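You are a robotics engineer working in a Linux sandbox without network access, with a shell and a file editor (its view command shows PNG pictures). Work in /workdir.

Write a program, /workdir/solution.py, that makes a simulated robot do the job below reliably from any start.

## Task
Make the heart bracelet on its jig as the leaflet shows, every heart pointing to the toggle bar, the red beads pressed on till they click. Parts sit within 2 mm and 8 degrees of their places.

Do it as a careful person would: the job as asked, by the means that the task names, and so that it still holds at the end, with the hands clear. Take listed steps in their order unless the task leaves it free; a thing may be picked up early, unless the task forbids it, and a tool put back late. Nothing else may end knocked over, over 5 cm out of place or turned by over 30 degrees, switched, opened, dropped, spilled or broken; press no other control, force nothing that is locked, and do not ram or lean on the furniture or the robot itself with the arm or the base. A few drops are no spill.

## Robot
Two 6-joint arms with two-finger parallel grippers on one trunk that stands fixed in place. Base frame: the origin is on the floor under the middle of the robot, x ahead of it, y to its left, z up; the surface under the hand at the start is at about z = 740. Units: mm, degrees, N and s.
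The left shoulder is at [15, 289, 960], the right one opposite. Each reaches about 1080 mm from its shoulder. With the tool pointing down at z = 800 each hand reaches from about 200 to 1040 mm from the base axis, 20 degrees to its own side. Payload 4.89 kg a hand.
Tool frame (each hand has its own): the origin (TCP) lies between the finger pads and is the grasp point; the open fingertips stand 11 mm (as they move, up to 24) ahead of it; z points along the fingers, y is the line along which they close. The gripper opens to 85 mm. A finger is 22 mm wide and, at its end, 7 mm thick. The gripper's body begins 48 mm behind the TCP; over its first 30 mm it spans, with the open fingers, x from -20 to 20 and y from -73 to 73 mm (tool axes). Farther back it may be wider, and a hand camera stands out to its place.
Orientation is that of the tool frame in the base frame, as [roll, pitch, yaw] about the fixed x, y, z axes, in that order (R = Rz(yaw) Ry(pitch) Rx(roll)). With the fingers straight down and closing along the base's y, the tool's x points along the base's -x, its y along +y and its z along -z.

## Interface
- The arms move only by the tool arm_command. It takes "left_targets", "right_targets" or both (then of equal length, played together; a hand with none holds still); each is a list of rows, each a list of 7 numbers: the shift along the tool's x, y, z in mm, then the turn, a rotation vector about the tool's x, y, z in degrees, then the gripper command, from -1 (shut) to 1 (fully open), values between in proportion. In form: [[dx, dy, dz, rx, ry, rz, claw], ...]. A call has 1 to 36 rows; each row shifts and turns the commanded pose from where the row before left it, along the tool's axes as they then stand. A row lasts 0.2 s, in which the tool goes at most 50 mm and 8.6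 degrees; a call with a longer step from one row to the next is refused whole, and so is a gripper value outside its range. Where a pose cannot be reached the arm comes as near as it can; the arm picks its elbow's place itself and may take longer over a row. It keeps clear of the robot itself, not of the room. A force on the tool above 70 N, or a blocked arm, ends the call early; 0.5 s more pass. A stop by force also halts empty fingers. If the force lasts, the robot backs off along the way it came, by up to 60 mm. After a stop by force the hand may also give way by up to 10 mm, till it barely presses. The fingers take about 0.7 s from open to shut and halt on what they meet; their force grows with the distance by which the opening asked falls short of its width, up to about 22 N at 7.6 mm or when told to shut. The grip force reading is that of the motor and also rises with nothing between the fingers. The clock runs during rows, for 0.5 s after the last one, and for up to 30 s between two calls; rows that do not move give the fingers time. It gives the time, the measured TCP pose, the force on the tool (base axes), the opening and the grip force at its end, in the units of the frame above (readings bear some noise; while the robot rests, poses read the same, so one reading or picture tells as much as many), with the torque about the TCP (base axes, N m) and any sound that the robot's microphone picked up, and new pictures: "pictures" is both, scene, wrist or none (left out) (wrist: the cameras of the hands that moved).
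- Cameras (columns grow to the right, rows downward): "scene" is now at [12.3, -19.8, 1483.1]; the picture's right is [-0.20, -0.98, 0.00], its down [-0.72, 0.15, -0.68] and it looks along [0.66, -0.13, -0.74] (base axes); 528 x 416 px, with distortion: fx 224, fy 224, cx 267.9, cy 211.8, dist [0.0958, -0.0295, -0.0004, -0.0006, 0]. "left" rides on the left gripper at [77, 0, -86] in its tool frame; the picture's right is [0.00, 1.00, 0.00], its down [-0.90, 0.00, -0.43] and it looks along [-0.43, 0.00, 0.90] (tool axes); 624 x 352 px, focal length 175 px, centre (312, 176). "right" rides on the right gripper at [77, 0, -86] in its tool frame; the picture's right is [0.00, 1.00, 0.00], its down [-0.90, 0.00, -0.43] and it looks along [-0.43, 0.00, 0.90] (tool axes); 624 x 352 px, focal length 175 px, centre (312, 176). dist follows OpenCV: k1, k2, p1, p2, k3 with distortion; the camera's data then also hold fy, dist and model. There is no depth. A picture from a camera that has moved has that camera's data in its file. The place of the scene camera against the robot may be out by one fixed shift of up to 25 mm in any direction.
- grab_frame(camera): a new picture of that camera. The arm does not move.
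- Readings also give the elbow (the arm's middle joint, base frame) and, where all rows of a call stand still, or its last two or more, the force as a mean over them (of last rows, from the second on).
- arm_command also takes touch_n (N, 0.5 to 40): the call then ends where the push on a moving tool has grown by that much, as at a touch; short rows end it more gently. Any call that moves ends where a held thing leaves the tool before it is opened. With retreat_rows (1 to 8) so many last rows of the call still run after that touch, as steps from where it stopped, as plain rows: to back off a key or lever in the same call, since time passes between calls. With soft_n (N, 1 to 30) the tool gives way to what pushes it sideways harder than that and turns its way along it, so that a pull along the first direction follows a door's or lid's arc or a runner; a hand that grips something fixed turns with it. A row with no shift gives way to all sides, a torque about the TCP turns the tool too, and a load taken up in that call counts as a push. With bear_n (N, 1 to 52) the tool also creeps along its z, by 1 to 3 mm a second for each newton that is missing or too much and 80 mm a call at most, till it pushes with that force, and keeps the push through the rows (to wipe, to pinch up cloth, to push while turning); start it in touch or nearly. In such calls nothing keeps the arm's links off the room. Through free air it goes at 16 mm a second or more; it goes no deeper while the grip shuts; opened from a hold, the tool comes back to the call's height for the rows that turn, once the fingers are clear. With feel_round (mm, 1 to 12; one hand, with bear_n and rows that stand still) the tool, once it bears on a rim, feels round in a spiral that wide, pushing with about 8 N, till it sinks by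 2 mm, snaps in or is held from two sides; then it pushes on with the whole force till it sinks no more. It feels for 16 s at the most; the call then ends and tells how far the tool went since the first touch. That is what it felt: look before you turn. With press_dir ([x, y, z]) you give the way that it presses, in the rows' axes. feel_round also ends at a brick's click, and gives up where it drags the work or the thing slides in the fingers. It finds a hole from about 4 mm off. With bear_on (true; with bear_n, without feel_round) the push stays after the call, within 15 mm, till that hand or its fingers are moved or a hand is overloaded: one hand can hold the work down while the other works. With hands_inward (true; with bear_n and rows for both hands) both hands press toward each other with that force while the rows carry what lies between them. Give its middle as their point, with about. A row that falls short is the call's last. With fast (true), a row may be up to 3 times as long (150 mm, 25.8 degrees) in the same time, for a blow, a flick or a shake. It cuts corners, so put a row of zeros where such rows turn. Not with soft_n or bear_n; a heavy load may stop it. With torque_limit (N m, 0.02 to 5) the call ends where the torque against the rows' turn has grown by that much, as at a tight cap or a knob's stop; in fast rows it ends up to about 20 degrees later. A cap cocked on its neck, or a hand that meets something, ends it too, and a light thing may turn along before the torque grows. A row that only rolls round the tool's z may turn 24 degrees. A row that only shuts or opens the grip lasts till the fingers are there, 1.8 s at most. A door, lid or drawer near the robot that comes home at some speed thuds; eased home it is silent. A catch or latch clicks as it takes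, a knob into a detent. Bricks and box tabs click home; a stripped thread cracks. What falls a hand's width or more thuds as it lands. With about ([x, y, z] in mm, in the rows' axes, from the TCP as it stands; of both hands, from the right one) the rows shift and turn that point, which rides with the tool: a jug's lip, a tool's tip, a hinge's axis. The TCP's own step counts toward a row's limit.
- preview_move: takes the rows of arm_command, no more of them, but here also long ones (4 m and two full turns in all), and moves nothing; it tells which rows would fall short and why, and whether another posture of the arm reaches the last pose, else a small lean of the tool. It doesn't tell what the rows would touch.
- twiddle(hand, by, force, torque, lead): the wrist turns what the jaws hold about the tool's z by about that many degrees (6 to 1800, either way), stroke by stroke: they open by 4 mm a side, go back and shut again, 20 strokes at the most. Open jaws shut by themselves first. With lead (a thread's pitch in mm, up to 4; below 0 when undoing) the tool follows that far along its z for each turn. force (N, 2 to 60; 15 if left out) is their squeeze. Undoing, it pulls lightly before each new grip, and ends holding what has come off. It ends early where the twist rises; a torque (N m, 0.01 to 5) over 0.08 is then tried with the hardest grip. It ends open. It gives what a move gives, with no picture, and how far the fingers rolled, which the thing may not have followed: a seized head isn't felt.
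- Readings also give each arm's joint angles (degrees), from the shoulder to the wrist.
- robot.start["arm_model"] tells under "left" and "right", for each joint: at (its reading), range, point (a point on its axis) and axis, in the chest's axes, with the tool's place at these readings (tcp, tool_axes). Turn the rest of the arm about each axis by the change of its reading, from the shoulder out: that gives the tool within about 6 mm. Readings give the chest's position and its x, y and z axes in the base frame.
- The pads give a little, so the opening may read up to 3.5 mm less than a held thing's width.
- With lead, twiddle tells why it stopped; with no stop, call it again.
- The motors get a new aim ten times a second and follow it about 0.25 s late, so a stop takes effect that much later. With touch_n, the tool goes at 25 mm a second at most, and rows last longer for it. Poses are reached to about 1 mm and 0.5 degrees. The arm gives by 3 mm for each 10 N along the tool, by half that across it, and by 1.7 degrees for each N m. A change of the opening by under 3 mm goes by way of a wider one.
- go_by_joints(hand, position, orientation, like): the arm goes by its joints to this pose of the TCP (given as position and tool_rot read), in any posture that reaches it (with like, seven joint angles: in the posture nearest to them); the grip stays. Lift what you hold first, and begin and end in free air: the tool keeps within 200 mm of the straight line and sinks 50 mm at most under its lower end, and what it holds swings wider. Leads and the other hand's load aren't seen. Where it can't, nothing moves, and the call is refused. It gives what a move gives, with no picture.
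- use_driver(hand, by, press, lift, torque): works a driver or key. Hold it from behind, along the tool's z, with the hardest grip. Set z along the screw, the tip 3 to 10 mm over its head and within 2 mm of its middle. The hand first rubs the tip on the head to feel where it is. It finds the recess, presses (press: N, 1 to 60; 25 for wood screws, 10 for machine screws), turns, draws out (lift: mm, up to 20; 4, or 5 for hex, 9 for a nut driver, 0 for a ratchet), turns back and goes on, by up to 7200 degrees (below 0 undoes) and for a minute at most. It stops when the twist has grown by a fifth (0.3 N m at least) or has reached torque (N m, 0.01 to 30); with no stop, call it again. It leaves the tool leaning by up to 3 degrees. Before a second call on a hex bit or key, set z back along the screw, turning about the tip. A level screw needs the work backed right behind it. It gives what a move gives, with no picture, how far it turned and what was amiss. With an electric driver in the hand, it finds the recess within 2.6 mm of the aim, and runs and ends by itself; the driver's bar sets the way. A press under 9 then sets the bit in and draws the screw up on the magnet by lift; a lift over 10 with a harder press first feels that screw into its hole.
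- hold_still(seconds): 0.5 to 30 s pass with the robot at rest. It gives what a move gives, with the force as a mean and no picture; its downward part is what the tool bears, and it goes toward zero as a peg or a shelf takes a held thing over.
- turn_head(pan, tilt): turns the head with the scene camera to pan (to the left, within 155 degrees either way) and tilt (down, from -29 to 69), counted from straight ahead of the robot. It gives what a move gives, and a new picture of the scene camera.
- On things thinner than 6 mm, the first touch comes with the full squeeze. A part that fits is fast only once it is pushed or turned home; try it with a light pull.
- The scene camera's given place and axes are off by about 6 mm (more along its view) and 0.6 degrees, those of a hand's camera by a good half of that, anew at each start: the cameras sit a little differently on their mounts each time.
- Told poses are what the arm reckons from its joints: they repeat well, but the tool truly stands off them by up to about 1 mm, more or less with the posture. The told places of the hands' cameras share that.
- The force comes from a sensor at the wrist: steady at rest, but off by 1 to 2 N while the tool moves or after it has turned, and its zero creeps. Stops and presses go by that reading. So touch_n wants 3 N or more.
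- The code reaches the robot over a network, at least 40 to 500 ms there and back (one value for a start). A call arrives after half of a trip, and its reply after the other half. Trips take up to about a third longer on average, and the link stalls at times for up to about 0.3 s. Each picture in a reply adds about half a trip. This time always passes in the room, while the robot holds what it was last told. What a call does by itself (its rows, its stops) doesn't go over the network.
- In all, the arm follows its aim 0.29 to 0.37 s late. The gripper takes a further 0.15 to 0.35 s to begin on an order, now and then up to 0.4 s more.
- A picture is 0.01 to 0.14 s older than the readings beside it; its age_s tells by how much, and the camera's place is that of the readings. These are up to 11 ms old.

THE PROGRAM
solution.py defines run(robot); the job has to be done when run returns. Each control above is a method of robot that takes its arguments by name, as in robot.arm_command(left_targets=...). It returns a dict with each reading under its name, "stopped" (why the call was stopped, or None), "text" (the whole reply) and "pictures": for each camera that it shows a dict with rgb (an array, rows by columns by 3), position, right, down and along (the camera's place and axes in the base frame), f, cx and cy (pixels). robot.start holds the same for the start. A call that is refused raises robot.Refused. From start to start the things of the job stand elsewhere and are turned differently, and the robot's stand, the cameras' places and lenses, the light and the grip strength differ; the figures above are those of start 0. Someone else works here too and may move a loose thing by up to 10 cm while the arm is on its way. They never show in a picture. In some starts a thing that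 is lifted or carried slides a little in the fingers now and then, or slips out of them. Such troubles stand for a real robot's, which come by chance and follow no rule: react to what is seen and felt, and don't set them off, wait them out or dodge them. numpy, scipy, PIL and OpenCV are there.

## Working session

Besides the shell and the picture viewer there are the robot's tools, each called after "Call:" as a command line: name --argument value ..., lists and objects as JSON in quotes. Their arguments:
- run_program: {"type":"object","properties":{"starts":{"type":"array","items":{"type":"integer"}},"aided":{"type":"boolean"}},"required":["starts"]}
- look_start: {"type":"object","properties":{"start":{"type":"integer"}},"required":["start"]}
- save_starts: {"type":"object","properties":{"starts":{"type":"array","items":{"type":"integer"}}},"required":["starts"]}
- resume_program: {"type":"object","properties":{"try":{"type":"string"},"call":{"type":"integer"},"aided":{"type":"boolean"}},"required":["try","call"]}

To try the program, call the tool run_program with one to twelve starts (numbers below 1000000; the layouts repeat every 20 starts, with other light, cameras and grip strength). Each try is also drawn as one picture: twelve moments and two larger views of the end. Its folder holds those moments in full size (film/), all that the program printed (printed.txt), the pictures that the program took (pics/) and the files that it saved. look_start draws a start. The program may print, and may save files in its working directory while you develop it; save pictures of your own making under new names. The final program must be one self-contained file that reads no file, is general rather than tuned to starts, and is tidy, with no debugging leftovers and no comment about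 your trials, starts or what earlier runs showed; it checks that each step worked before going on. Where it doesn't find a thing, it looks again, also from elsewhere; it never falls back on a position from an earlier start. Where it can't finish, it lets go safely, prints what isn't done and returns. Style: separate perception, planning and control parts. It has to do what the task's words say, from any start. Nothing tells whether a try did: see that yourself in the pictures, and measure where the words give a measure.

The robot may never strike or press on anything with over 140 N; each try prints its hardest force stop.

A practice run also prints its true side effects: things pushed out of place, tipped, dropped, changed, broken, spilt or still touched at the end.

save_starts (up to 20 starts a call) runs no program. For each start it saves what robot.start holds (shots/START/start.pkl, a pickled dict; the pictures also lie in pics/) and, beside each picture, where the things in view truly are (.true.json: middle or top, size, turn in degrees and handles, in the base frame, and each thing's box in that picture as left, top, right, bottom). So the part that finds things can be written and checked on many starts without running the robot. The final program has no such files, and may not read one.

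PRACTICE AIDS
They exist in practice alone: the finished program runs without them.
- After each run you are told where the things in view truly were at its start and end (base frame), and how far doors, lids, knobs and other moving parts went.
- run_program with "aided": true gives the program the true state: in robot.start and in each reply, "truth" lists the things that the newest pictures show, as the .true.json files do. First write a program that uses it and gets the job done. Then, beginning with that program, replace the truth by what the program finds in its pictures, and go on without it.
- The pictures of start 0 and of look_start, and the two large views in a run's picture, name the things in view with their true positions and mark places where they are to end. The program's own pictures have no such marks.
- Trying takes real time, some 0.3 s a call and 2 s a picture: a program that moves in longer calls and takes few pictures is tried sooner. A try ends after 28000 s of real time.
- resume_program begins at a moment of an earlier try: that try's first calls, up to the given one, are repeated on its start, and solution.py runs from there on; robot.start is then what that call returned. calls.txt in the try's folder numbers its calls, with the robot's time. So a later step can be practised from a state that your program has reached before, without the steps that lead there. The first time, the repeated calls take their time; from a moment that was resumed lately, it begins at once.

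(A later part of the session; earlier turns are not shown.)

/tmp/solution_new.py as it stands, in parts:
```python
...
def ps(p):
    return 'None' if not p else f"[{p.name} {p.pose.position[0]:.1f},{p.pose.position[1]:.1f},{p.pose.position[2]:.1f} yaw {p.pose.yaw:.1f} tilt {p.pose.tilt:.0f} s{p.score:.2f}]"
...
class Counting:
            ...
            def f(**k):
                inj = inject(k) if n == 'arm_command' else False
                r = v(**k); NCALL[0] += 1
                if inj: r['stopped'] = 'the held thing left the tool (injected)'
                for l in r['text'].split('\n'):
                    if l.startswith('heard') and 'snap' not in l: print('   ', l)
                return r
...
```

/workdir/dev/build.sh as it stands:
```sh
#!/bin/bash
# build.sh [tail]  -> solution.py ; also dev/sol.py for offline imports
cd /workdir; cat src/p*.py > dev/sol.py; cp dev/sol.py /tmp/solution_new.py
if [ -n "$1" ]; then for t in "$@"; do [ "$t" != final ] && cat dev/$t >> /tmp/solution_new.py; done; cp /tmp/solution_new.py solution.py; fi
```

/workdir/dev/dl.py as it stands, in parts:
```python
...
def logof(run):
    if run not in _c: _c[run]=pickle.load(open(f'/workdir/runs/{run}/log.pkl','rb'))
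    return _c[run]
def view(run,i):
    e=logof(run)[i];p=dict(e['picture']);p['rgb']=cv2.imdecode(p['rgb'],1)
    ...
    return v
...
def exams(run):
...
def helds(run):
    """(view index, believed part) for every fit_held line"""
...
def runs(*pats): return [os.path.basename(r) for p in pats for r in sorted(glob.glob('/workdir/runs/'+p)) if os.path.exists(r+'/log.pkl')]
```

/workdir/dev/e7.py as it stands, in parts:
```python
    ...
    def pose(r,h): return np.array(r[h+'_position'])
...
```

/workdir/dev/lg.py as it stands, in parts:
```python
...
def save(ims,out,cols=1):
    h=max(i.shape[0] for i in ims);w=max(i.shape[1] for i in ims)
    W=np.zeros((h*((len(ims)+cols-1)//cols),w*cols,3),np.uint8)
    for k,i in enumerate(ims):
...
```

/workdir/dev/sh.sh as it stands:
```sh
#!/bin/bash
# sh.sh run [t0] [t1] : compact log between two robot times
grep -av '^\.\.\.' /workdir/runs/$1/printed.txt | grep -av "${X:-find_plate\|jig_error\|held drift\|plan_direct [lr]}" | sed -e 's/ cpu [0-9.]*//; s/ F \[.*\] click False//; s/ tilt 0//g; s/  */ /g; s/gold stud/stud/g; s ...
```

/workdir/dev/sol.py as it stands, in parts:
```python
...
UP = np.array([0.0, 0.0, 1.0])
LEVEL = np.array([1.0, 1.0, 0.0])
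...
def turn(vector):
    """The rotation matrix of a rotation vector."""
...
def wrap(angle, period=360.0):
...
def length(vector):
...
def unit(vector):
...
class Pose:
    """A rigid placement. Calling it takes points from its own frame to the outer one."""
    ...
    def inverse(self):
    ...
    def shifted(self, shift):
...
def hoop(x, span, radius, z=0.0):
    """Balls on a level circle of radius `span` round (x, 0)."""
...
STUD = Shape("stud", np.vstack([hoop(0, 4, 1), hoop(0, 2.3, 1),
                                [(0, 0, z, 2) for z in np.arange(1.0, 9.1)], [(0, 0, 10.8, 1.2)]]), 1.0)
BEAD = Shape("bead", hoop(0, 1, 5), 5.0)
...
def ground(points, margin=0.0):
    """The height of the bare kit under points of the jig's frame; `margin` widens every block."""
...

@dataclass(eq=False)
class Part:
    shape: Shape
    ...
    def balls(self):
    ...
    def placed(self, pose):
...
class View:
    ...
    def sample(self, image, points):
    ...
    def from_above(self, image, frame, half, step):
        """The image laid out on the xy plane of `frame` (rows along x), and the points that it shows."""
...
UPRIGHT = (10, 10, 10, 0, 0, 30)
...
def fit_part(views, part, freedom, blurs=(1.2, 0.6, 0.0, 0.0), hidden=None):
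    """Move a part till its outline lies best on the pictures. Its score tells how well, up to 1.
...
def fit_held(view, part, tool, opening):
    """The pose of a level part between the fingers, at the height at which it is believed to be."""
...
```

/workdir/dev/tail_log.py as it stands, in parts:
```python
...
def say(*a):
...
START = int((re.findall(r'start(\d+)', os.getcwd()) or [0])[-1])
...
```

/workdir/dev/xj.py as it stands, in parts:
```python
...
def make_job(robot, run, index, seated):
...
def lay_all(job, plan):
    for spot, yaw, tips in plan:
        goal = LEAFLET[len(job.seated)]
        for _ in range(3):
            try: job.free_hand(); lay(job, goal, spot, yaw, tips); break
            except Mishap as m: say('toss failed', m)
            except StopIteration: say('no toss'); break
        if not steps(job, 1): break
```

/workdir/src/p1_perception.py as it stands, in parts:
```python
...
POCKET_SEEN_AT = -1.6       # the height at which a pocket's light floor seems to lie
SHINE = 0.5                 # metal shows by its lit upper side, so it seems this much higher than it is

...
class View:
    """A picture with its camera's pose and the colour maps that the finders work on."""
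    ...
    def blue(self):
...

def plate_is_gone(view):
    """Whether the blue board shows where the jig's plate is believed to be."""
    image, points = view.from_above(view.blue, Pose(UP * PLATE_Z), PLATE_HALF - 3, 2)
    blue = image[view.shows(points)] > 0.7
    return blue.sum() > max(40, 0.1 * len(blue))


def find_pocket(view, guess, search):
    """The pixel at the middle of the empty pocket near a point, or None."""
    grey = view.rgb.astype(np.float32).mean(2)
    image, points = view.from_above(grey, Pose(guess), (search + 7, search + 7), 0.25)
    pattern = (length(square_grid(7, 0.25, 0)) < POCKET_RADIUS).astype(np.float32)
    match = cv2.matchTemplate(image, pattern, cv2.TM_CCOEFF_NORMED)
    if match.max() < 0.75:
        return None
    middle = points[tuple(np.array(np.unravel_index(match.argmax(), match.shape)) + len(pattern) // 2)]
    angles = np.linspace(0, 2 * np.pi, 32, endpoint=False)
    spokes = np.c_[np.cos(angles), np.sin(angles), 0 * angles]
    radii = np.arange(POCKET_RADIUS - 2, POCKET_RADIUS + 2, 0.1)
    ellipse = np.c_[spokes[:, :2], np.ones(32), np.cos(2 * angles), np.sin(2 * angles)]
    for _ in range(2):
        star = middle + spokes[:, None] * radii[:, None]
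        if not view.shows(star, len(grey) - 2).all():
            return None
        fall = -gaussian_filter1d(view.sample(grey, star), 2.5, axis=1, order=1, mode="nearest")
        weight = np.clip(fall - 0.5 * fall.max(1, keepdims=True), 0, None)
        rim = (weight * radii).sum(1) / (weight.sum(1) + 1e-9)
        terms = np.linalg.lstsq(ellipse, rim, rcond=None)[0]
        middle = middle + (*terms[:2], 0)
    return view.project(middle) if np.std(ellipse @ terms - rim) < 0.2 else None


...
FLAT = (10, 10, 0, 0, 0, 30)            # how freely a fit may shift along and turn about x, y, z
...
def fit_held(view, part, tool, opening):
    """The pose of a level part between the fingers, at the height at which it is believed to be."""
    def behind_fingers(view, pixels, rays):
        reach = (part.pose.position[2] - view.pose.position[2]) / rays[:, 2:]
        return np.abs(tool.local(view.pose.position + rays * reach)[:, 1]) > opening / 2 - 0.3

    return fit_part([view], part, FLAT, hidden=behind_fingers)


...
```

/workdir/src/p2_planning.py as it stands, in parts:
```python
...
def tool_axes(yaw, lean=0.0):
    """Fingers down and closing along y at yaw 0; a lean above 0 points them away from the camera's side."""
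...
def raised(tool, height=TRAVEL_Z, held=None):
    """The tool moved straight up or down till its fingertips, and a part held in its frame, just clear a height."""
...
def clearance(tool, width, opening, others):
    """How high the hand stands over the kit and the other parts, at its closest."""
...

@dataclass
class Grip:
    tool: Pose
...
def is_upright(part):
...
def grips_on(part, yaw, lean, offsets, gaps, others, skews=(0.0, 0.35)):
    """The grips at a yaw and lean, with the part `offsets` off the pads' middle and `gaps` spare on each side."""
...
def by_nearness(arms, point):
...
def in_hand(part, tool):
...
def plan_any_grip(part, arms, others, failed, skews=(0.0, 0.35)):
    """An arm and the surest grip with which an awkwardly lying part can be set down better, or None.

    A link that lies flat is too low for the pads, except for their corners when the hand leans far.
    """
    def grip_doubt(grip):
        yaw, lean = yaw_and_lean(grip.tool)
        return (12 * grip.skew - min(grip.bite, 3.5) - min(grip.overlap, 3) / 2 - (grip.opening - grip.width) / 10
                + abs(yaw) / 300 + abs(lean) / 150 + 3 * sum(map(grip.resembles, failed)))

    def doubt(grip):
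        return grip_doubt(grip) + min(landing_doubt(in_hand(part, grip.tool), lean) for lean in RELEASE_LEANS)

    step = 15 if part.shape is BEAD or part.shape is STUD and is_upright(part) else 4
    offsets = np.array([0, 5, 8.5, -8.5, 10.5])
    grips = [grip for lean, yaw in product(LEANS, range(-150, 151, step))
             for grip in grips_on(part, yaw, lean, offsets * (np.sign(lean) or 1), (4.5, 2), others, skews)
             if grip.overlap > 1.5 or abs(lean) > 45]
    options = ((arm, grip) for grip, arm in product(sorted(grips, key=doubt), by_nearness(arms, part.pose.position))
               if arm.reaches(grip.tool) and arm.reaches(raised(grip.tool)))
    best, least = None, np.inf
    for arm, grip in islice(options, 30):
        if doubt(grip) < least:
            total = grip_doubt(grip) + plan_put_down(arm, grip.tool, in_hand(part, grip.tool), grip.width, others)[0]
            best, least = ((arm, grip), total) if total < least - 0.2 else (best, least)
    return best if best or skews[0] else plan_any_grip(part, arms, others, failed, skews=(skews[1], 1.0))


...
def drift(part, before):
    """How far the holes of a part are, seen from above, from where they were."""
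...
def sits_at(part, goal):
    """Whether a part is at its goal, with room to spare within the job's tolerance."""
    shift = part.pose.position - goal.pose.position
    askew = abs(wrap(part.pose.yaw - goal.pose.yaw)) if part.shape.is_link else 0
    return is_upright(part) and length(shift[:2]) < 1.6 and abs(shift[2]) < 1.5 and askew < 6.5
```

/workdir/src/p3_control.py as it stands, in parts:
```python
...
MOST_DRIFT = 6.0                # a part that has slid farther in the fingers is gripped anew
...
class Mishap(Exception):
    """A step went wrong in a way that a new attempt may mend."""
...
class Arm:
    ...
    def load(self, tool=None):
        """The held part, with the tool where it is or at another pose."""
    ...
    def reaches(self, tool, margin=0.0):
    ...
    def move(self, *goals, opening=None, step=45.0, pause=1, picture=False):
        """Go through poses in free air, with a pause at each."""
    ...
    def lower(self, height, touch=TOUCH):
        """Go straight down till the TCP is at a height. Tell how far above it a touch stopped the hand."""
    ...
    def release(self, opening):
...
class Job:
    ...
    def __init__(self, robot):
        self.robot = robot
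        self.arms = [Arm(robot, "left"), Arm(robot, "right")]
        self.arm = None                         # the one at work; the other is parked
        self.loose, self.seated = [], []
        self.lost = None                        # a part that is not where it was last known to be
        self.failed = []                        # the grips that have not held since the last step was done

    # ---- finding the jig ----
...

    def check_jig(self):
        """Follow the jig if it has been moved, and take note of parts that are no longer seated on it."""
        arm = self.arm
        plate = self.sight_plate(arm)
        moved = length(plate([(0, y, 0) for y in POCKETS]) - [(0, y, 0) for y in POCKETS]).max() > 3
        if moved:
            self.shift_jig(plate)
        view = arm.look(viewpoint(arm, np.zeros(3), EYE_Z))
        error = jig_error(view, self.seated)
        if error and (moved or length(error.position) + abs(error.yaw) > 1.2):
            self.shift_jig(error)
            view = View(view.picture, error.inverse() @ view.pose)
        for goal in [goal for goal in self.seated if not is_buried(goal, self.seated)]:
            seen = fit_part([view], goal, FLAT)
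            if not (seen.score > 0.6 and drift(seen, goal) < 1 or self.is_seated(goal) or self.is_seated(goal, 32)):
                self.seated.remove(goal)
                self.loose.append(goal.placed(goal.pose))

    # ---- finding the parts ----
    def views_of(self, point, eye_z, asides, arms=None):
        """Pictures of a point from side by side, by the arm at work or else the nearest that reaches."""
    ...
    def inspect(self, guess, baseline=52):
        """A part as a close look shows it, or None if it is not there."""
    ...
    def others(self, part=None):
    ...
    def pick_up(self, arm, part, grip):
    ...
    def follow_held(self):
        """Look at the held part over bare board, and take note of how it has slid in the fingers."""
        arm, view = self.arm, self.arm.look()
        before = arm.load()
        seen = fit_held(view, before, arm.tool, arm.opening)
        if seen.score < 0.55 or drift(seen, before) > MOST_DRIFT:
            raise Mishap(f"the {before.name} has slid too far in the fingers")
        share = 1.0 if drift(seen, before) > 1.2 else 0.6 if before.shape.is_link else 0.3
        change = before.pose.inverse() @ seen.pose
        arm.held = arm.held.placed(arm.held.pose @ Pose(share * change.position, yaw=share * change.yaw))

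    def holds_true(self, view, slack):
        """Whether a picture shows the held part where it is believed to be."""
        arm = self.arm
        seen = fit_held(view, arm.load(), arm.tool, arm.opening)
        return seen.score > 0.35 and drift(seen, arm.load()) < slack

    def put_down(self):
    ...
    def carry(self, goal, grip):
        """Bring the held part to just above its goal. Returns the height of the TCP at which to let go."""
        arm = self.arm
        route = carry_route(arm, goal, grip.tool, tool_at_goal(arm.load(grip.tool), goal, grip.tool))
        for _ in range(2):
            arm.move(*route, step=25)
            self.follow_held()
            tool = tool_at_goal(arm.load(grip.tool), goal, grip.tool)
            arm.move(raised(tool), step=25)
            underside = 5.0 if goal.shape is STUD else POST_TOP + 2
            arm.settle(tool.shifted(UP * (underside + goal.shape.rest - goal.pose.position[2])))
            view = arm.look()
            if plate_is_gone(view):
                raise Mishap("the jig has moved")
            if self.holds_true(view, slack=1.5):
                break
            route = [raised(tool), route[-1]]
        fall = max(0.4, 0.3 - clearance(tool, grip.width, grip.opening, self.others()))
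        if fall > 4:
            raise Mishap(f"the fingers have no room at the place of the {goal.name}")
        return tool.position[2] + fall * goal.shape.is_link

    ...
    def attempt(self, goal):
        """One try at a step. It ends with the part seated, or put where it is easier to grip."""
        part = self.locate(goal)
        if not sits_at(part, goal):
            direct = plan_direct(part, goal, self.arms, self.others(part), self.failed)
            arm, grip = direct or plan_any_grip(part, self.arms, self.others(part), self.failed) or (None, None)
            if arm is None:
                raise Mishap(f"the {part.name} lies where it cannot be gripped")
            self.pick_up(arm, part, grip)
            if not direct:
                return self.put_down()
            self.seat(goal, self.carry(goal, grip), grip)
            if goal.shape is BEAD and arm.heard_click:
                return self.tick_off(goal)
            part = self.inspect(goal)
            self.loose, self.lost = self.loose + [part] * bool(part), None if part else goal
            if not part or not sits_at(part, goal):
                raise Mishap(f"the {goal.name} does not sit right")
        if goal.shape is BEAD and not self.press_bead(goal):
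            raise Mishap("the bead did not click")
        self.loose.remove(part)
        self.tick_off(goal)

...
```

View /workdir/pics/b.png

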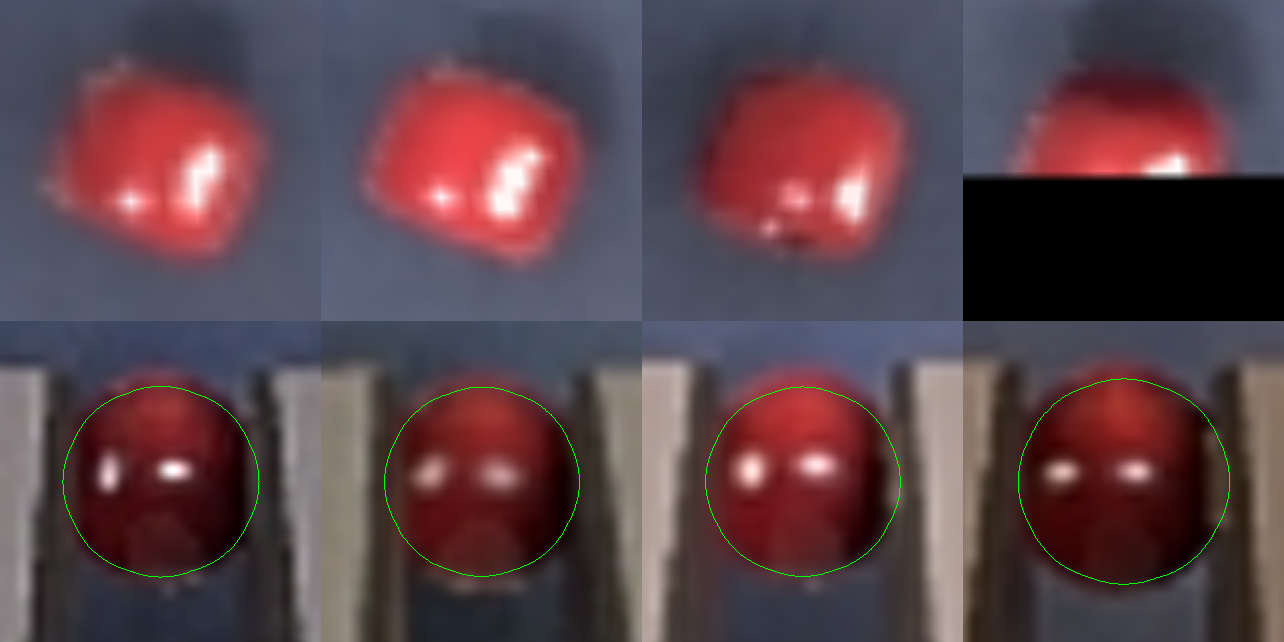

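```bash
cd /workdir; cat > /tmp/a.py <<'E'
import sys; sys.path.insert(0,'/workdir/dev')
from dl import *
import sol
from scipy.optimize import minimize
R='025_start0'
def setb(p):
    r0,c0,r1,c1=p
    object.__setattr__(BEAD,'balls',np.vstack([hoop(0,1,5),hoop(0,r0-c0,c0,z=c0-5),hoop(0,r1-c1,c1,z=5-c1)]))
ly=[view(R,18),view(R,19)]
ups=[([view(R,i-1),view(R,i)],Pose(p,turn((f,0,0)))) for i,p,f in ((4,(-95,-200,-25),0),(9,(-96,-162,-25),180),(14,(-97,-66,-25),180),(24,(-21.6,-40,-25),0),(29,(-77.5,-241.6,-25),180))]
for run in ('026_start42','026_start50','026_start56','026_start45'):
    for i,g,r,t in [e for e in exams(run) if e[1].shape is BEAD][:2]: ups.append(([view(run,i-1),view(run,i)],r.pose))
def lying(vs,pos):
    return [fit_part(vs,Part(BEAD,'red',Pose(pos,turn(UP*y)@turn((0,90,0)))),UPRIGHT,blurs=(0.6,0)) for y in range(0,360,45)]
for p in ((6,5,6,5),(5.8,1.5,5.8,3.6),(5.8,1,5.8,3.0),(5.9,2,5.9,4),(5.7,1.5,5.6,3),(5.5,1,5.5,2.5)):
    try: setb(p)
    except Exception: object.__setattr__(BEAD,'balls',hoop(0,1,5))
    if p[1]==5: object.__setattr__(BEAD,'balls',hoop(0,1,5))
    L=lying(ly,(-116.2,11.2,-24)); u=fit_part(ly,Part(BEAD,'red',Pose((-116.2,11.2,-25))),UPRIGHT)
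    print(p,'lying: up %.3f'%u.score,[(round(np.degrees(np.arctan2(*f.pose.axes[1::-1,2]))),round(f.score,3)) for f in L])
    a=[(fit_part(vs,Part(BEAD,'red',ps),UPRIGHT),max(f.score for f in lying(vs,ps.position)),ps) for vs,ps in ups]
    print('   up',np.array([f.score for f,_,_ in a]),'\n   margin',np.array([f.score-l for f,l,_ in a]).round(3)*100,'\n   dz',np.array([f.pose.position[2]-ps.position[2] for f,_,ps in a]))
E
timeout 550 python3 -u /tmp/a.py | sed 's/np.float64//g'
```

```text
(6, 5, 6, 5) lying: up 0.821 [(-16, (0.828)), (-5, (0.822)), (126, (0.801)), (163, (0.828)), (164, (0.828)), (175, (0.822)), (-54, (0.801)), (-17, (0.828))]
   up [0.85 0.85 0.87 0.87 0.87 0.   0.89 0.   0.88 0.87 0.86 0.91 0.9 ] 
   margin [0.9 0.6 1.  1.2 0.9 0.  2.1 0.  2.8 2.2 1.9 3.3 3.3] 
   dz [-0.01  0.92  1.23 -0.69  1.1   0.   -0.12  0.   -0.81 -0.14  0.04  0.44  0.42]
(5.8, 1.5, 5.8, 3.6) lying: up 0.816 [(-14, (0.832)), (60, (0.81)), (78, (0.814)), (155, (0.822)), (166, (0.829)), (-119, (0.809)), (-94, (0.803)), (-23, (0.832))]
   up [0.84 0.84 0.86 0.86 0.86 0.   0.88 0.   0.88 0.86 0.86 0.91 0.91] 
   margin [ 0.6 -0.1  0.3  0.9  0.3  0.   0.7  0.   0.6  0.4  0.3  1.5  1.6] 
   dz [ 0.42 -0.45 -0.11 -0.35 -0.19  0.    0.33  0.   -0.26  0.35  0.51  0.87  0.89]
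(5.8, 1, 5.8, 3.0) lying: up 0.807 [(-7, (0.818)), (53, (0.797)), (85, (0.8)), (151, (0.81)), (167, (0.818)), (-126, (0.79)), (-93, (0.791)), (-30, (0.808))]
   up [0.83 0.83 0.85 0.85 0.85 0.   0.87 0.   0.87 0.85 0.85 0.91 0.9 ] 
   margin [ 0.6 -0.   0.7  0.8  0.7  0.   0.9  0.   0.7  0.6  0.4  1.6  1.8] 
   dz [-0.1  -0.19 -0.28 -0.84 -0.32  0.   -0.2   0.   -0.65 -0.04  0.04  0.58  0.55]
(5.9, 2, 5.9, 4) lying: up 0.816 [(-17, (0.837)), (61, (0.81)), (77, (0.814)), (157, (0.829)), (164, (0.832)), (-118, (0.81)), (-105, (0.811)), (-21, (0.837))]
   up [0.84 0.84 0.86 0.86 0.86 0.   0.88 0.   0.88 0.86 0.86 0.91 0.91] 
   margin [ 0.  -0.4 -0.2  0.5 -0.1  0.   0.4  0.   0.4  0.2 -0.   1.4  1.4] 
   dz [ 0.49 -0.35 -0.09 -0.3  -0.14  0.    0.37  0.   -0.23  0.41  0.52  0.9   0.89]
(5.7, 1.5, 5.6, 3) lying: up 0.819 [(-14, (0.832)), (61, (0.813)), (76, (0.818)), (155, (0.824)), (166, (0.829)), (-118, (0.812)), (-103, (0.812)), (-24, (0.831))]
   up [0.85 0.85 0.87 0.87 0.86 0.   0.88 0.   0.88 0.87 0.86 0.91 0.91] 
   margin [1.  0.2 0.7 1.2 0.7 0.  1.  0.  0.8 0.8 0.5 1.5 1.6] 
   dz [ 0.38 -0.28  0.04 -0.41 -0.02  0.    0.25  0.   -0.33  0.28  0.4   0.79  0.78]
(5.5, 1, 5.5, 2.5) lying: up 0.820 [(-10, (0.824)), (56, (0.807)), (79, (0.813)), (150, (0.815)), (166, (0.824)), (-121, (0.803)), (-95, (0.802)), (-30, (0.814))]
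   up [0.85 0.85 0.87 0.87 0.87 0.   0.88 0.   0.88 0.87 0.86 0.91 0.91] 
   margin [1.5 0.6 1.4 1.7 1.4 0.  1.4 0.  1.1 1.2 0.9 1.7 1.9] 
   dz [ 0.04  0.02  0.24 -0.65  0.01  0.   -0.02  0.   -0.61  0.05  0.18  0.59  0.53]
```

```bash
cd /workdir; python3 - <<'E'
def sub(path, old, new):
    s=open(path).read(); assert s.count(old)==1,(path,old,s.count(old)); open(path,'w').write(s.replace(old,new))
P='src/p1_perception.py'
sub(P,'''    return fit_part([view], part, FLAT, hidden=behind_fingers)
''','''    fit = fit_part([view], part, FLAT, hidden=behind_fingers)
    slides = [tool.axes[:, 0] * LEVEL * way for way in (-8, -4, 4, 8) if fit.score < SEEN_IN_HAND]
    fits = [fit_part([view], part.placed(part.pose.shifted(slide)), FLAT, hidden=behind_fingers) for slide in slides]
    return max([fit, *fits], key=lambda fit: fit.score)
''')
sub(P,'''SHINE = 0.5 ''','''SEEN_IN_HAND = 0.33         # the least score of a held part; silver mirrors the dark gripper and scores low
SHINE = 0.5 ''')
sub(P,'''def plate_is_gone(view):''','''def plate_seems_gone(view):''')
sub(P,"> 0.7\n    return blue.sum()","> 0.9\n    return blue.sum()")
P='src/p2_planning.py'
sub(P,"abs(shift[2]) < 1.5 and","abs(shift[2]) < 3 and")
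sub(P,'''    return max(part.tilt - (55 if held.shape is STUD else 10), 0) / 8 + part.tilt / 100 + fall / 8
'''.replace('55','48'),'''    goal = 90 * (held.shape is BEAD and part.tilt > 50)          # an upturned bead is laid on its side first
    miss, safe = abs(part.tilt - goal), {STUD: 48, BEAD: 32}.get(held.shape, 10)
    return goal / 30 + max(miss - safe, 0) / 8 + miss / 100 + fall / 8
''')
sub(P,"step = 15 if part.shape is BEAD or part.shape is STUD and is_upright(part) else 4","step = 4 if part.shape.is_link or 10 < part.tilt < 170 else 15")
sub(P,"np.array([0, 5, 8.5, -8.5, 10.5])","np.array([0, 5, -5, 8.5, -8.5, 10.5])")
C='src/p3_control.py'
sub(C,'''    def check_jig(self):
        """Follow the jig if it has been moved, and take note of parts that are no longer seated on it."""
        arm = self.arm
''','''    def follow_jig(self):
        """Look at the jig, and shift its frame along if it has been moved. Returns the picture."""
        arm = self.arm
''')
sub(C,'''            view = View(view.picture, error.inverse() @ view.pose)
        for goal in''','''            view = View(view.picture, error.inverse() @ view.pose)
        return view

    def check_jig(self):
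        """Take note of parts that are no longer seated on the jig."""
        view = self.follow_jig()
        for goal in''')
sub(C,'''        if seen.score < 0.55 or drift(seen, before) > MOST_DRIFT:
            raise Mishap(f"the {before.name} has slid too far in the fingers")
        share''','''        if seen.score < SEEN_IN_HAND:
            raise Mishap(f"the {before.name} does not lie level in the fingers")
        share''')
sub(C,'''yaw=share * change.yaw))
''','''yaw=share * change.yaw))
        if drift(seen, before) > MOST_DRIFT:
            raise Mishap(f"the {before.name} has slid too far in the fingers")
''')
sub(C,"return seen.score > 0.35 and","return seen.score > SEEN_IN_HAND and")
sub(C,'''        for _ in range(2):
            arm.move(*route, step=25)''','''        for last in (False, True):
            arm.move(*route, step=25)''')
sub(C,'''            if plate_is_gone(view):
                raise Mishap("the jig has moved")
            if self.holds_true(view, slack=1.5):
                break
            route = [raised(tool), route[-1]]
''','''            if not last and plate_seems_gone(view):
                self.follow_jig()
            elif self.holds_true(view, slack=1.5):
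                break
            route = [raised(tool), route[-1]]
''')
sub(C,'''        self.lost = None
        self.failed.pop()
        closing''','''        self.lost = None
        closing''')
sub(C,'''            if not direct:
                return self.put_down()
''','''            if not direct:
                self.put_down()
                return self.failed.remove(grip)
''')
sub(P,'''@dataclass
class Grip''','''@dataclass(eq=False)
class Grip''')
sub(C,"# the grips that have not held since the last step was done","# the grips that have come to nothing since the last step was done")
E
for r in runs/026*; do echo $r $(grep -a "spot" $r/printed.txt | sed -n 2p | cut -c1-30); done
cat > dev/x2.py <<'E'
def tip_over(job, part, spot, yaw, lean):
    for arm, y in product(by_nearness(job.arms, part.pose.position), (0, 90, -90) if abs(wrap(part.tilt, 180)) < 5 else [part.pose.yaw]):
        for grip in grips_on(part, y, 0, [6 * np.sign(lean)], (4.5,), job.others(part)):
            held = in_hand(part, grip.tool)
            tool = Pose((0, 0, 0), tool_axes(yaw, lean)); tool = tool.shifted((np.array([*spot, 0]) - tool(held.pose.position)) * LEVEL)
            low = raised(tool, ground(spot), held)
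            if all(arm.reaches(t, 5) for t in (grip.tool, low, raised(low, 25, held))) and clearance(low, 12, 24, job.others(part)) > -1:
                job.pick_up(arm, part, grip); arm.move(raised(low, 25, arm.held)); arm.move(low.shifted(UP * 9)); arm.lower(low.position[2] - 4)
                p = arm.load(); arm.release(24); say('TIPPED axis', np.degrees(np.arctan2(*p.pose.axes[1::-1, 2])).round(), ps(p)); return p
def script(robot):
    job = make_job(robot, f'026_start{START}', 15, 0)
    for k, (spot, yaw, lean) in enumerate((((-95, -100), 90, -62), ((-95, -50), -60, -62), ((-95, 0), 125, -62), ((-100, 50), -110, -62), ((-110, -170), 40, -62), ((-110, -230), -85, -62))):
        try:
            part = job.inspect(Part(BEAD, 'red', Pose((25, -160 - 36 * k, -13))))
            job.loose = [p for p in job.loose if length(p.pose.position - part.pose.position) > 5]
            p = tip_over(job, part, spot, yaw, lean) or tip_over(job, part, spot, 90, -62)
            q = job.inspect(p.placed(Pose((*p.pose.position[:2], -25))))
            job.views_of(q.pose.position, 110, [0]); job.loose.append(q)
        except Exception as m: say('toss failed', repr(m)); job.arm.held = None; job.arm.release(30)
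E
dev/build.sh tail_log.py xj.py x2.py
```

```text
runs/026_start42 t=88 c=36 r v15 spot [ -15. -2
runs/026_start45 t=98 c=36 r v15 spot [ -15. -2
runs/026_start47 t=96 c=37 r v15 spot [ -15. -2
runs/026_start50 t=82 c=36 r v15 spot [ -15. -2
runs/026_start51 t=84 c=36 r v15 spot [ -15. -2
runs/026_start56 t=83 c=36 r v15 spot [ -15. -2
```

Call:
resume_program --try "026_start56" --call 36 --aided true

```text
start 56: the program ran to its end; ended at 248 s after 88 calls; force stops 0; side effects: none; picture: runs/027_start56/film.png
truly, at the start (base frame, mm): link stud middle [635.0, -190.0, 765.0], turned -90.0 degrees; link stud middle [635.0, -226.0, 765.0], turned -90.0 degrees; link stud middle [635.0, -262.0, 765.0], turned -90.0 degrees; link stud middle [635.0, -298.0, 765.0], turned -90.0 degrees; link stud middle [635.0, -334.0, 765.0], turned -90.0 degrees; gold heart link middle [715.0, 255.0, 762.0], turned -180.0 degrees; copper heart link middle [715.0, 195.0, 762.0], turned -180.0 degrees; silver heart link middle [715.0, 135.0, 762.0], turned -180.0 degrees; copper heart link middle [635.0, 225.0, 762.0], turned -180.0 degrees; gold heart link middle [635.0, 165.0, 762.0], turned -180.0 degrees; toggle bar middle [637.0, 105.0, 762.0], turned -180.0 degrees; toggle ring middle [635.0, 285.0, 762.0], turned -180.0 degrees; cap bead middle [715.0, -190.0, 766.0], turned -90.0 degrees; cap bead middle [715.0, -226.0, 766.0], turned -90.0 degrees; cap bead middle [715.0, -262.0, 766.0], turned -90.0 degrees; cap bead middle [715.0, -298.0, 766.0], turned -90.0 degrees
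truly, at the end (base frame, mm): link stud middle [635.0, -190.0, 765.0], turned -90.0 degrees; link stud middle [635.0, -226.0, 765.0], turned -90.0 degrees; link stud middle [635.0, -262.0, 765.0], turned -90.0 degrees; link stud middle [635.0, -298.0, 765.0], turned -90.0 degrees; link stud middle [635.0, -334.0, 765.0], turned -90.0 degrees; link stud middle [635.0, -370.0, 765.0], turned -90.0 degrees; gold heart link middle [715.0, 255.0, 762.0], turned -180.0 degrees; copper heart link middle [715.0, 195.0, 762.0], turned -180.0 degrees; silver heart link middle [715.0, 135.0, 762.0], turned -180.0 degrees; copper heart link middle [635.0, 225.0, 762.0], turned -180.0 degrees; gold heart link middle [635.0, 165.0, 762.0], turned -180.0 degrees; toggle bar middle [637.0, 105.0, 762.0], turned -180.0 degrees; toggle ring middle [635.0, 285.0, 762.0], turned -180.0 degrees; cap bead middle [595.0, -118.0, 754.0], turned -17.0 degrees; cap bead middle [597.0, -77.0, 755.0], turned -3.0 degrees; cap bead middle [586.0, -21.0, 754.0], turned 56.0 degrees
 s0.86] truth [  24.7 -268.3  -13. ] yaw -90.0 tilt 0 cpu 0.0
t=227 c=78 r v20   lower to 7.6 left 0.04 stop=False xy [  18.87 -340.21    7.64] F [0.1, 0.4, 0.1] click False
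t=237 c=83 r v20   lower to -13.0 left 5.28 stop=True xy [-109.8  -230.06  -22.48] F [0.0, 1.2, 0.6] click False
t=240 c=85 r v20 TIPPED axis -85.0 [red bead -109.8,-230.1,-22.5 yaw -88.8 tilt 62 s0.86]
t=246 c=87 r v22 examine [red bead -109.8,-230.1,-25.0 yaw 0.0 tilt 0 s0.86] -> [red bead -106.4,-233.3,-25.0 yaw -4.5 tilt 0 s0.82] truth [-95.1 -88.2 -25. ] yaw -17.0 tilt 180 cpu 0.1
............................................................................................................................................................................................................................................................................................................................................................................................................................................................................................................................................................................................................................................................................................................................................................................................................................................................................................................................................................................................................................................................................................................................................................................................................................................................................................................................................................................................................................................................................................................................................................................................................................................................................................................................................................................................................................................................................................................................................................................
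t=248 c=88 r v23 END cpu 2 seated 0
```

Call:
resume_program --try "026_start45" --call 36 --aided true

```text
start 45: the program ran to its end; ended at 328 s after 97 calls; force stops 0; side effects: none; picture: runs/028_start45/film.png
truly, at the start (base frame, mm): link stud middle [685.0, -276.0, 765.0], turned -90.0 degrees; link stud middle [685.0, -384.0, 765.0], turned -90.0 degrees; gold heart link middle [765.0, 205.0, 762.0], turned -180.0 degrees; copper heart link middle [765.0, 145.0, 762.0], turned -180.0 degrees; silver heart link middle [765.0, 85.0, 762.0], turned -180.0 degrees; copper heart link middle [685.0, 175.0, 762.0], turned -180.0 degrees; gold heart link middle [685.0, 115.0, 762.0], turned -180.0 degrees; toggle bar middle [687.0, 55.0, 762.0], turned -180.0 degrees; toggle ring middle [685.0, 235.0, 762.0], turned 180.0 degrees; cap bead middle [765.0, -240.0, 766.0], turned -90.0 degrees; cap bead middle [765.0, -276.0, 766.0], turned -90.0 degrees; cap bead middle [765.0, -312.0, 766.0], turned -90.0 degrees; cap bead middle [765.0, -348.0, 766.0], turned -90.0 degrees; cap bead middle [765.0, -384.0, 766.0], turned -90.0 degrees; cap bead middle [765.0, -420.0, 766.0], turned -90.0 degrees; bracelet jig middle [740.0, -80.0, 765.0], turned -90.0 degrees
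truly, at the end (base frame, mm): link stud middle [685.0, -240.0, 765.0], turned -90.0 degrees; link stud middle [685.0, -276.0, 765.0], turned -90.0 degrees; link stud middle [685.0, -312.0, 765.0], turned -90.0 degrees; link stud middle [685.0, -348.0, 765.0], turned -90.0 degrees; link stud middle [685.0, -384.0, 765.0], turned -90.0 degrees; link stud middle [685.0, -420.0, 765.0], turned -90.0 degrees; gold heart link middle [765.0, 205.0, 762.0], turned -180.0 degrees; copper heart link middle [765.0, 145.0, 762.0], turned 180.0 degrees; silver heart link middle [765.0, 85.0, 762.0], turned 180.0 degrees; copper heart link middle [685.0, 175.0, 762.0], turned -180.0 degrees; gold heart link middle [685.0, 115.0, 762.0], turned 180.0 degrees; toggle bar middle [687.0, 55.0, 762.0], turned -180.0 degrees; toggle ring middle [685.0, 235.0, 762.0], turned -180.0 degrees; cap bead middle [646.0, -168.0, 754.0], turned -19.0 degrees; cap bead middle [646.0, -117.0, 754.0], turned -9.0 degrees; cap bead middle [638.0, -70.0, 754.0], turned 55.0 degrees
7.6 left -0.25 stop=False xy [  17.89 -340.12    7.35] F [-0.1, 0.9, 0.8] click False
t=314 c=92 r v22   lower to -13.0 left 5.84 stop=True xy [-110.   -230.34  -22.49] F [0.2, 0.2, 1.3] click False
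t=319 c=94 r v22 TIPPED axis -85.0 [red bead -110.0,-230.3,-22.5 yaw -70.9 tilt 62 s0.91]
t=325 c=96 r v24 examine [red bead -110.0,-230.3,-25.0 yaw 0.0 tilt 0 s0.91] -> [red bead -110.0,-230.3,-25.0 yaw 0.0 tilt 0 s0.00] truth [-94.3 -87.8 -25.3] yaw -19.0 tilt 180 cpu 0.0
t=325 c=96 r v24 toss failed AttributeError("'NoneType' object has no attribute 'pose'")
............................................................................................................................................................................................................................................................................................................................................................................................................................................................................................................................................................................................................................................................................................................................................................................................................................................................................................................................................................................................................................................................................................................................................................................................................................................................................................................................................................................................................................................................................................................................................................................................................................................................................................................................................................................................................................................................................................................................................................................
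t=328 c=97 r v24 END cpu 2 seated 0
```

```bash
cd /workdir; for r in 027_start56 028_start45; do W=150 dev/sh.sh $r | grep -a -A1 "TIPPED\|toss" | grep -av "^--" | sed 's/examine \[.*->//' ; done; cat > /tmp/a.py <<'E'
import sys; sys.path.insert(0,'/workdir/dev')
from dl import *
ims=[]
for R in ('027_start56','028_start45'):
  row=[]
  for i,g,r,t in exams(R):
    if g.pose.position[0]<-50 and i+1<len(logof(R)):
        v=view(R,i+1 if r.score>.65 else i); im,pts=v.from_above(v.rgb,Pose((*g.pose.position[:2],-24)),(25,25),0.25); row.append(im[::-1,::-1])
  ims+=row+[row[0]*0]*(6-len(row))
lg.save(ims,'b.png',6)
E
python3 /tmp/a.py
```

```text
t=109 r v1 TIPPED axis 90.0 [bead -95.8,-100.8,-22.6 yaw 87.0 tilt 62 s0.86]
t=114 r v3  [bead -95.8,-100.8,-25.0 yaw 0.0 s0.00] truth [-95.1 -88.2 -25. ] yaw -17.0 tilt 180
t=114 r v3 toss failed AttributeError("'NoneType' object has no attribute 'pose'")
t=119 r v5  [bead 24.6,-196.0,-13.0 yaw -3.4 s0.86] truth [ 24.8 -196.3 -13. ] yaw -90.0
t=138 r v5 TIPPED axis 90.0 [bead -95.3,-50.6,-22.4 yaw 82.7 tilt 62 s0.86]
t=144 r v7  [bead -93.0,-47.8,-25.0 yaw -2.8 s0.84] truth [-93.1 -47.2 -24. ] yaw -3.0 tilt 86
t=174 r v10 TIPPED axis 125.0 [bead -95.8,-0.9,-22.2 yaw 142.5 tilt 62 s0.86]
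t=180 r v12  [bead -95.8,-0.9,-25.0 yaw 0.0 s0.00] truth [-104. 8.8 -25. ] yaw 56.0 tilt 180
t=180 r v12 toss failed AttributeError("'NoneType' object has no attribute 'pose'")
t=186 r v14  [bead 24.3,-268.0,-13.0 yaw -5.1 s0.85] truth [ 24.7 -268.3 -13. ] yaw -90.0
t=186 r v14 toss failed AttributeError("'NoneType' object has no attribute 'placed'")
t=190 r v16  [bead 24.5,-304.1,-13.0 yaw 8.8 s0.86] truth [ 24.7 -268.3 -13. ] yaw -90.0
t=211 r v16 TIPPED axis 90.0 [bead -110.1,-171.3,-22.4 yaw 109.2 tilt 62 s0.86]
t=216 r v18  [bead -110.1,-171.3,-25.0 yaw 0.0 s0.00] truth [-95.1 -88.2 -25. ] yaw -17.0 tilt 180
t=216 r v18 toss failed AttributeError("'NoneType' object has no attribute 'pose'")
t=222 r v20  [bead 24.5,-340.1,-13.0 yaw -1.8 s0.86] truth [ 24.7 -268.3 -13. ] yaw -90.0
t=240 r v20 TIPPED axis -85.0 [bead -109.8,-230.1,-22.5 yaw -88.8 tilt 62 s0.86]
t=246 r v22  [bead -106.4,-233.3,-25.0 yaw -4.5 s0.82] truth [-95.1 -88.2 -25. ] yaw -17.0 tilt 180
t=125 r v1 TIPPED axis 90.0 [bead -95.3,-100.0,-22.7 yaw 117.4 tilt 62 s0.91]
t=132 r v3  [bead -95.3,-100.0,-25.0 yaw 0.0 s0.00] truth [-94.3 -87.8 -25.3] yaw -19.0 tilt 180
t=132 r v3 toss failed AttributeError("'NoneType' object has no attribute 'pose'")
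t=138 r v5  [bead 24.5,-196.3,-13.0 yaw -3.9 s0.90] truth [ 24.7 -195.8 -13.3] yaw -90.0
t=163 r v5 TIPPED axis 90.0 [bead -95.1,-49.5,-22.4 yaw 82.0 tilt 62 s0.90]
t=169 r v7  [bead -95.1,-49.5,-25.0 yaw 0.0 s0.00] truth [-94.2 -36.8 -25.4] yaw -9.0 tilt 180
t=169 r v7 toss failed AttributeError("'NoneType' object has no attribute 'pose'")
t=176 r v9  [bead 24.6,-232.2,-13.0 yaw 2.4 s0.92] truth [ 24.7 -231.8 -13.3] yaw -90.0
t=201 r v9 TIPPED axis 125.0 [bead -94.8,0.1,-22.6 yaw 130.3 tilt 62 s0.92]
t=208 r v11  [bead -94.8,0.1,-25.0 yaw 0.0 s0.00] truth [-102.2 10.2 -25.4] yaw 55.0 tilt 180
t=208 r v11 toss failed AttributeError("'NoneType' object has no attribute 'pose'")
t=215 r v13  [bead 24.6,-268.2,-13.0 yaw -7.1 s0.91] truth [ 24.6 -267.8 -13.3] yaw -90.0
t=238 r v13 TIPPED axis 90.0 [bead -99.7,50.0,-23.2 yaw 75.3 tilt 62 s0.91]
t=244 r v15  [bead -101.1,52.7,-25.0 yaw 6.2 s0.88] truth [-101.2 53.2 -24.4] yaw 4.0 tilt 90
t=276 r v18 TIPPED axis 90.0 [bead -110.5,-169.3,-22.7 yaw 89.9 tilt 62 s0.90]
t=283 r v20  [bead -110.5,-169.3,-25.0 yaw 0.0 s0.00] truth [-94.3 -87.8 -25.3] yaw -19.0 tilt 180
t=283 r v20 toss failed AttributeError("'NoneType' object has no attribute 'pose'")
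t=290 r v22  [bead 24.4,-340.3,-13.0 yaw 7.1 s0.91] truth [ 24.6 -339.8 -13.3] yaw -90.0
t=319 r v22 TIPPED axis -85.0 [bead -110.0,-230.3,-22.5 yaw -70.9 tilt 62 s0.91]
t=325 r v24  [bead -110.0,-230.3,-25.0 yaw 0.0 s0.00] truth [-94.3 -87.8 -25.3] yaw -19.0 tilt 180
t=325 r v24 toss failed AttributeError("'NoneType' object has no attribute 'pose'")
t=328 r v24 END seated 0
```

View /workdir/pics/b.png

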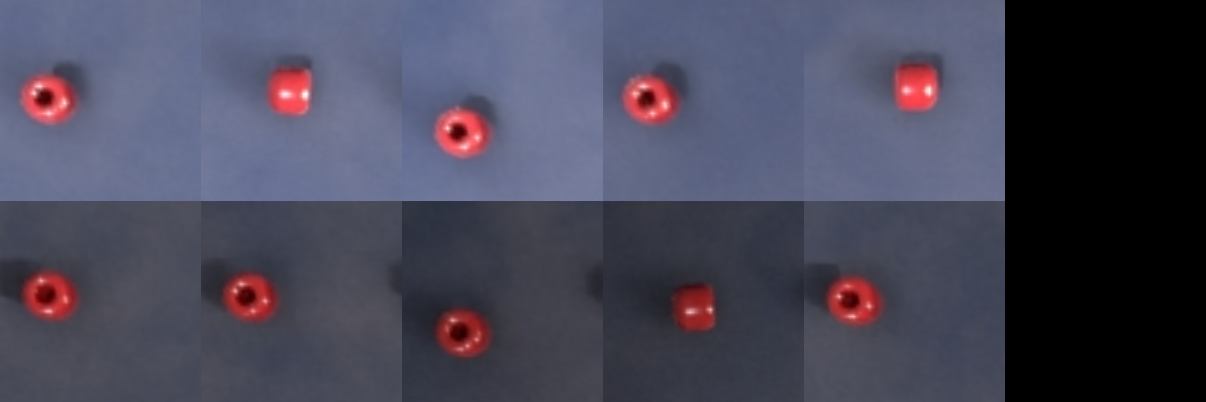

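```bash
cd /workdir; cat > /tmp/b.py <<'E'
import sys; sys.path.insert(0,'/workdir/dev')
from dl import *
ANG=np.linspace(0,2*np.pi,48,endpoint=False)
def outline(view,c):
    ray=unit(c-view.pose.position); e1=unit(np.array([1.,0,0])-ray*ray[0]); e2=np.cross(e1,ray)
    sp=np.cos(ANG)[:,None]*e1+np.sin(ANG)[:,None]*e2
    rad=np.arange(3,9,0.1)
    rgb=view.rgb.astype(np.float32)
    P=np.stack([view.sample(rgb[...,k],c+sp[:,None]*rad[:,None]) for k in range(3)],-1)
    out=P[:,-10:].mean(1,keepdims=True)
    if MODE==0: d=P[...,0]-P[...,2]*out[...,0]/out[...,2]
    elif MODE==1: d=np.log((P[...,0]+8)/(P[...,2]+8))-np.log((out[...,0]+8)/(out[...,2]+8))
    else: d=length(P-out)
    fall=-gaussian_filter1d(d,3,axis=1,order=1,mode='nearest')
    fall[:,rad<4.2]=0
    w=np.clip(fall-0.5*fall.max(1,keepdims=True),0,None)
    return (w*rad).sum(1)/(w.sum(1)+1e-9),sp
def profile(p):
    r0,c0,r1,c1=p
    return np.vstack([hoop(0,1,5),hoop(0,r0-c0,c0,z=c0-5),hoop(0,r1-c1,c1,z=5-c1)])
def model(balls,axes,sp):
    # radius of the convex outline along each spoke
    h=((balls[:,:3]@axes.T)@sp.T+balls[:,3:]).max(0)
    cs=sp@sp.T
    return np.where(cs>0.3,h[None]/np.maximum(cs,0.3),np.inf).min(1)
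B=np.c_[np.ones(48),np.cos(ANG),np.sin(ANG)]; Q=np.eye(48)-B@np.linalg.pinv(B)
def classify(vs,c,balls):
    os_=[outline(v,c) for v in vs]
    def miss(axes): return np.mean([np.abs(Q@(r-model(balls,axes,sp))).mean() for r,sp in os_])
    ly=[(miss(turn(UP*y)@turn((0,90,0))),y) for y in range(-180,180,10)]
    b=min(ly); opp=min(m for m,y in ly if abs(wrap(y-b[1]))>120)
    return miss(np.eye(3)),b[0],b[1],opp
def hole(vs,c):
    o=[]
    for v in vs:
        R=v.rgb[...,0].astype(np.float32); a=ANG[::4]; ring=np.c_[np.cos(a),np.sin(a),0*a]
        o.append(np.median(v.sample(R,c+UP*4.5+ring*0.8))/np.median(v.sample(R,c+UP*4.5+ring*3.6)))
    return np.mean(o)
S=[('025_start0',19,(-116.2,11.2,-24),'ly -20'),('027_start56',7,(-93,-47.8,-24),'ly 90'),('027_start56',22,(-106.4,-233.3,-24),'ly -85'),('028_start45',15,(-101.1,52.7,-24),'ly 90')]
S+=[('025_start0',i,p,'ud') for i,p in ((9,(-96,-162,-25)),(14,(-97,-66,-25)),(29,(-77.5,-241.6,-25)))]+[('027_start56',3,(-95.1,-88.2,-25),'ud'),('028_start45',3,(-94.3,-87.8,-25),'ud')]
for run in runs('019*','026*'):
    S+=[(run,i,r.pose.position,'up') for i,g,r,t in exams(run) if g.shape is BEAD and r.score>.6][::2]
if __name__=='__main__':
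  data=[]
  for run,i,p,k in S:
    vs=[view(run,i-1),view(run,i)]
    if k!='up' and vs[0].side!=vs[1].side: continue
    f=fit_part(vs,Part(BEAD,'red',Pose(p)),FLAT)
    if f.score>0.6: data.append((vs,f.pose.position,k))
  print('hole',{k:np.array([hole(vs,c) for vs,c,kk in data if kk[:2]==k]) for k in ('ly','ud','up')})
  for MODE in (0,1,2):
   for p in ((5.8,1.5,5.8,3.6),(5.7,1.5,5.6,3)):
    b=profile(p); R=[(classify(vs,c,b),k) for vs,c,k in data]
    print(MODE,p,[(k,r[2],'%.2f %.2f %.2f'%(r[0],r[1],r[3])) for r,k in R if k[:2]=='ly'])
    print('    others up/lying ratio',np.sort([r[0]/r[1] for r,k in R if k[:2]!='ly'])[-6:],'up miss',np.sort([r[0] for r,k in R if k[:2]!='ly'])[-3:])
E
timeout 550 python3 -u /tmp/b.py
```

```text
hole {'ly': array([1.11, 1.05, 1.04, 1.04], dtype=float32), 'ud': array([0.36, 0.36, 0.38, 0.34, 0.41], dtype=float32), 'up': array([1.05, 1.04, 1.07, 1.09, 1.07, 1.07, 1.06, 1.08, 1.08, 1.06, 1.05, 1.03, 1.05, 1.03, 1.04, 1.05, 1.02, 1.05, 0.99, 1.05, 1.07, 1.07, 1.07, 1.04, 1.06, 1.04], dtype=float32)}
0 (5.8, 1.5, 5.8, 3.6) [('ly -20', -20, '0.25 0.11 0.22'), ('ly 90', 80, '0.24 0.15 0.18'), ('ly -85', -80, '0.22 0.16 0.17'), ('ly 90', 90, '0.25 0.12 0.17')]
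    others up/lying ratio [0.57 0.57 0.58 0.58 0.6  0.99] up miss [0.13 0.14 0.61]
0 (5.7, 1.5, 5.6, 3) [('ly -20', -20, '0.26 0.12 0.22'), ('ly 90', 80, '0.23 0.14 0.17'), ('ly -85', -90, '0.21 0.14 0.15'), ('ly 90', 90, '0.24 0.10 0.15')]
    others up/lying ratio [0.53 0.53 0.53 0.53 0.56 0.99] up miss [0.12 0.13 0.62]
1 (5.8, 1.5, 5.8, 3.6) [('ly -20', -20, '0.23 0.16 0.20'), ('ly 90', -90, '0.27 0.15 0.15'), ('ly -85', -90, '0.24 0.20 0.21'), ('ly 90', 100, '0.31 0.21 0.23')]
    others up/lying ratio [0.97 0.97 0.97 1.02 1.03 1.13] up miss [0.25 0.27 0.55]
1 (5.7, 1.5, 5.6, 3) [('ly -20', -20, '0.23 0.17 0.20'), ('ly 90', -100, '0.26 0.15 0.15'), ('ly -85', -90, '0.23 0.18 0.19'), ('ly 90', 100, '0.31 0.21 0.23')]
    others up/lying ratio [0.93 0.94 0.94 0.97 0.98 1.11] up miss [0.24 0.26 0.55]
2 (5.8, 1.5, 5.8, 3.6) [('ly -20', -20, '0.31 0.24 0.31'), ('ly 90', 80, '0.25 0.20 0.25'), ('ly -85', -90, '0.33 0.19 0.22'), ('ly 90', 90, '0.29 0.15 0.22')]
    others up/lying ratio [1.16 1.18 1.22 1.22 1.31 1.33] up miss [0.38 0.38 0.52]
2 (5.7, 1.5, 5.6, 3) [('ly -20', -20, '0.32 0.25 0.31'), ('ly 90', 80, '0.24 0.19 0.24'), ('ly -85', -90, '0.32 0.19 0.21'), ('ly 90', 90, '0.28 0.14 0.21')]
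    others up/lying ratio [1.11 1.11 1.18 1.19 1.25 1.27] up miss [0.37 0.37 0.52]
```

```bash
cd /workdir; cat > /tmp/a.py <<'E'
import sys; sys.path.insert(0,'/workdir/dev')
from dl import *
H=[(view(run,i),p) for run in runs('019*','026*') for i,p,s,d in helds(run) if p.shape is BEAD]
E=[([view(run,i-1),view(run,i)],g,t) for run in runs('019*','026*') for i,g,r,t in exams(run) if g.shape is BEAD and t and length(t[0]-r.pose.position)<2]
for b in (hoop(0,1,5),np.vstack([hoop(0,1,5),hoop(0,4.2,1.5,z=-3.5),hoop(0,2.6,3,z=2)])):
    object.__setattr__(BEAD,'balls',b)
    a=np.array([[*(f.pose.position-p.pose.position)[:2],f.score] for v,p in H for f in [fit_held(v,p,v.tool,v.opening)]]); print('held',np.median(a,0),a.std(0),a[:,2].min())
    a=np.array([[*(f.pose.position-t[0]),f.score] for vs,g,t in E for f in [fit_part(vs,g,UPRIGHT)]]); print('exam',np.median(a,0),a.std(0),a[:,3].min())
E
timeout 550 python3 -u /tmp/a.py
```

```text
held [-0.16 -0.22  0.83] [0.24 0.28 0.03] 0.6575770628288045
exam [-0.17 -0.06 -0.44  0.88] [0.24 0.34 0.61 0.01] 0.8341805047275173
held [ 0.33 -0.27  0.82] [0.21 0.32 0.05] 0.5953272148049071
exam [-0.16 -0.09 -0.08  0.88] [0.24 0.33 0.57 0.02] 0.7950962689091808
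```

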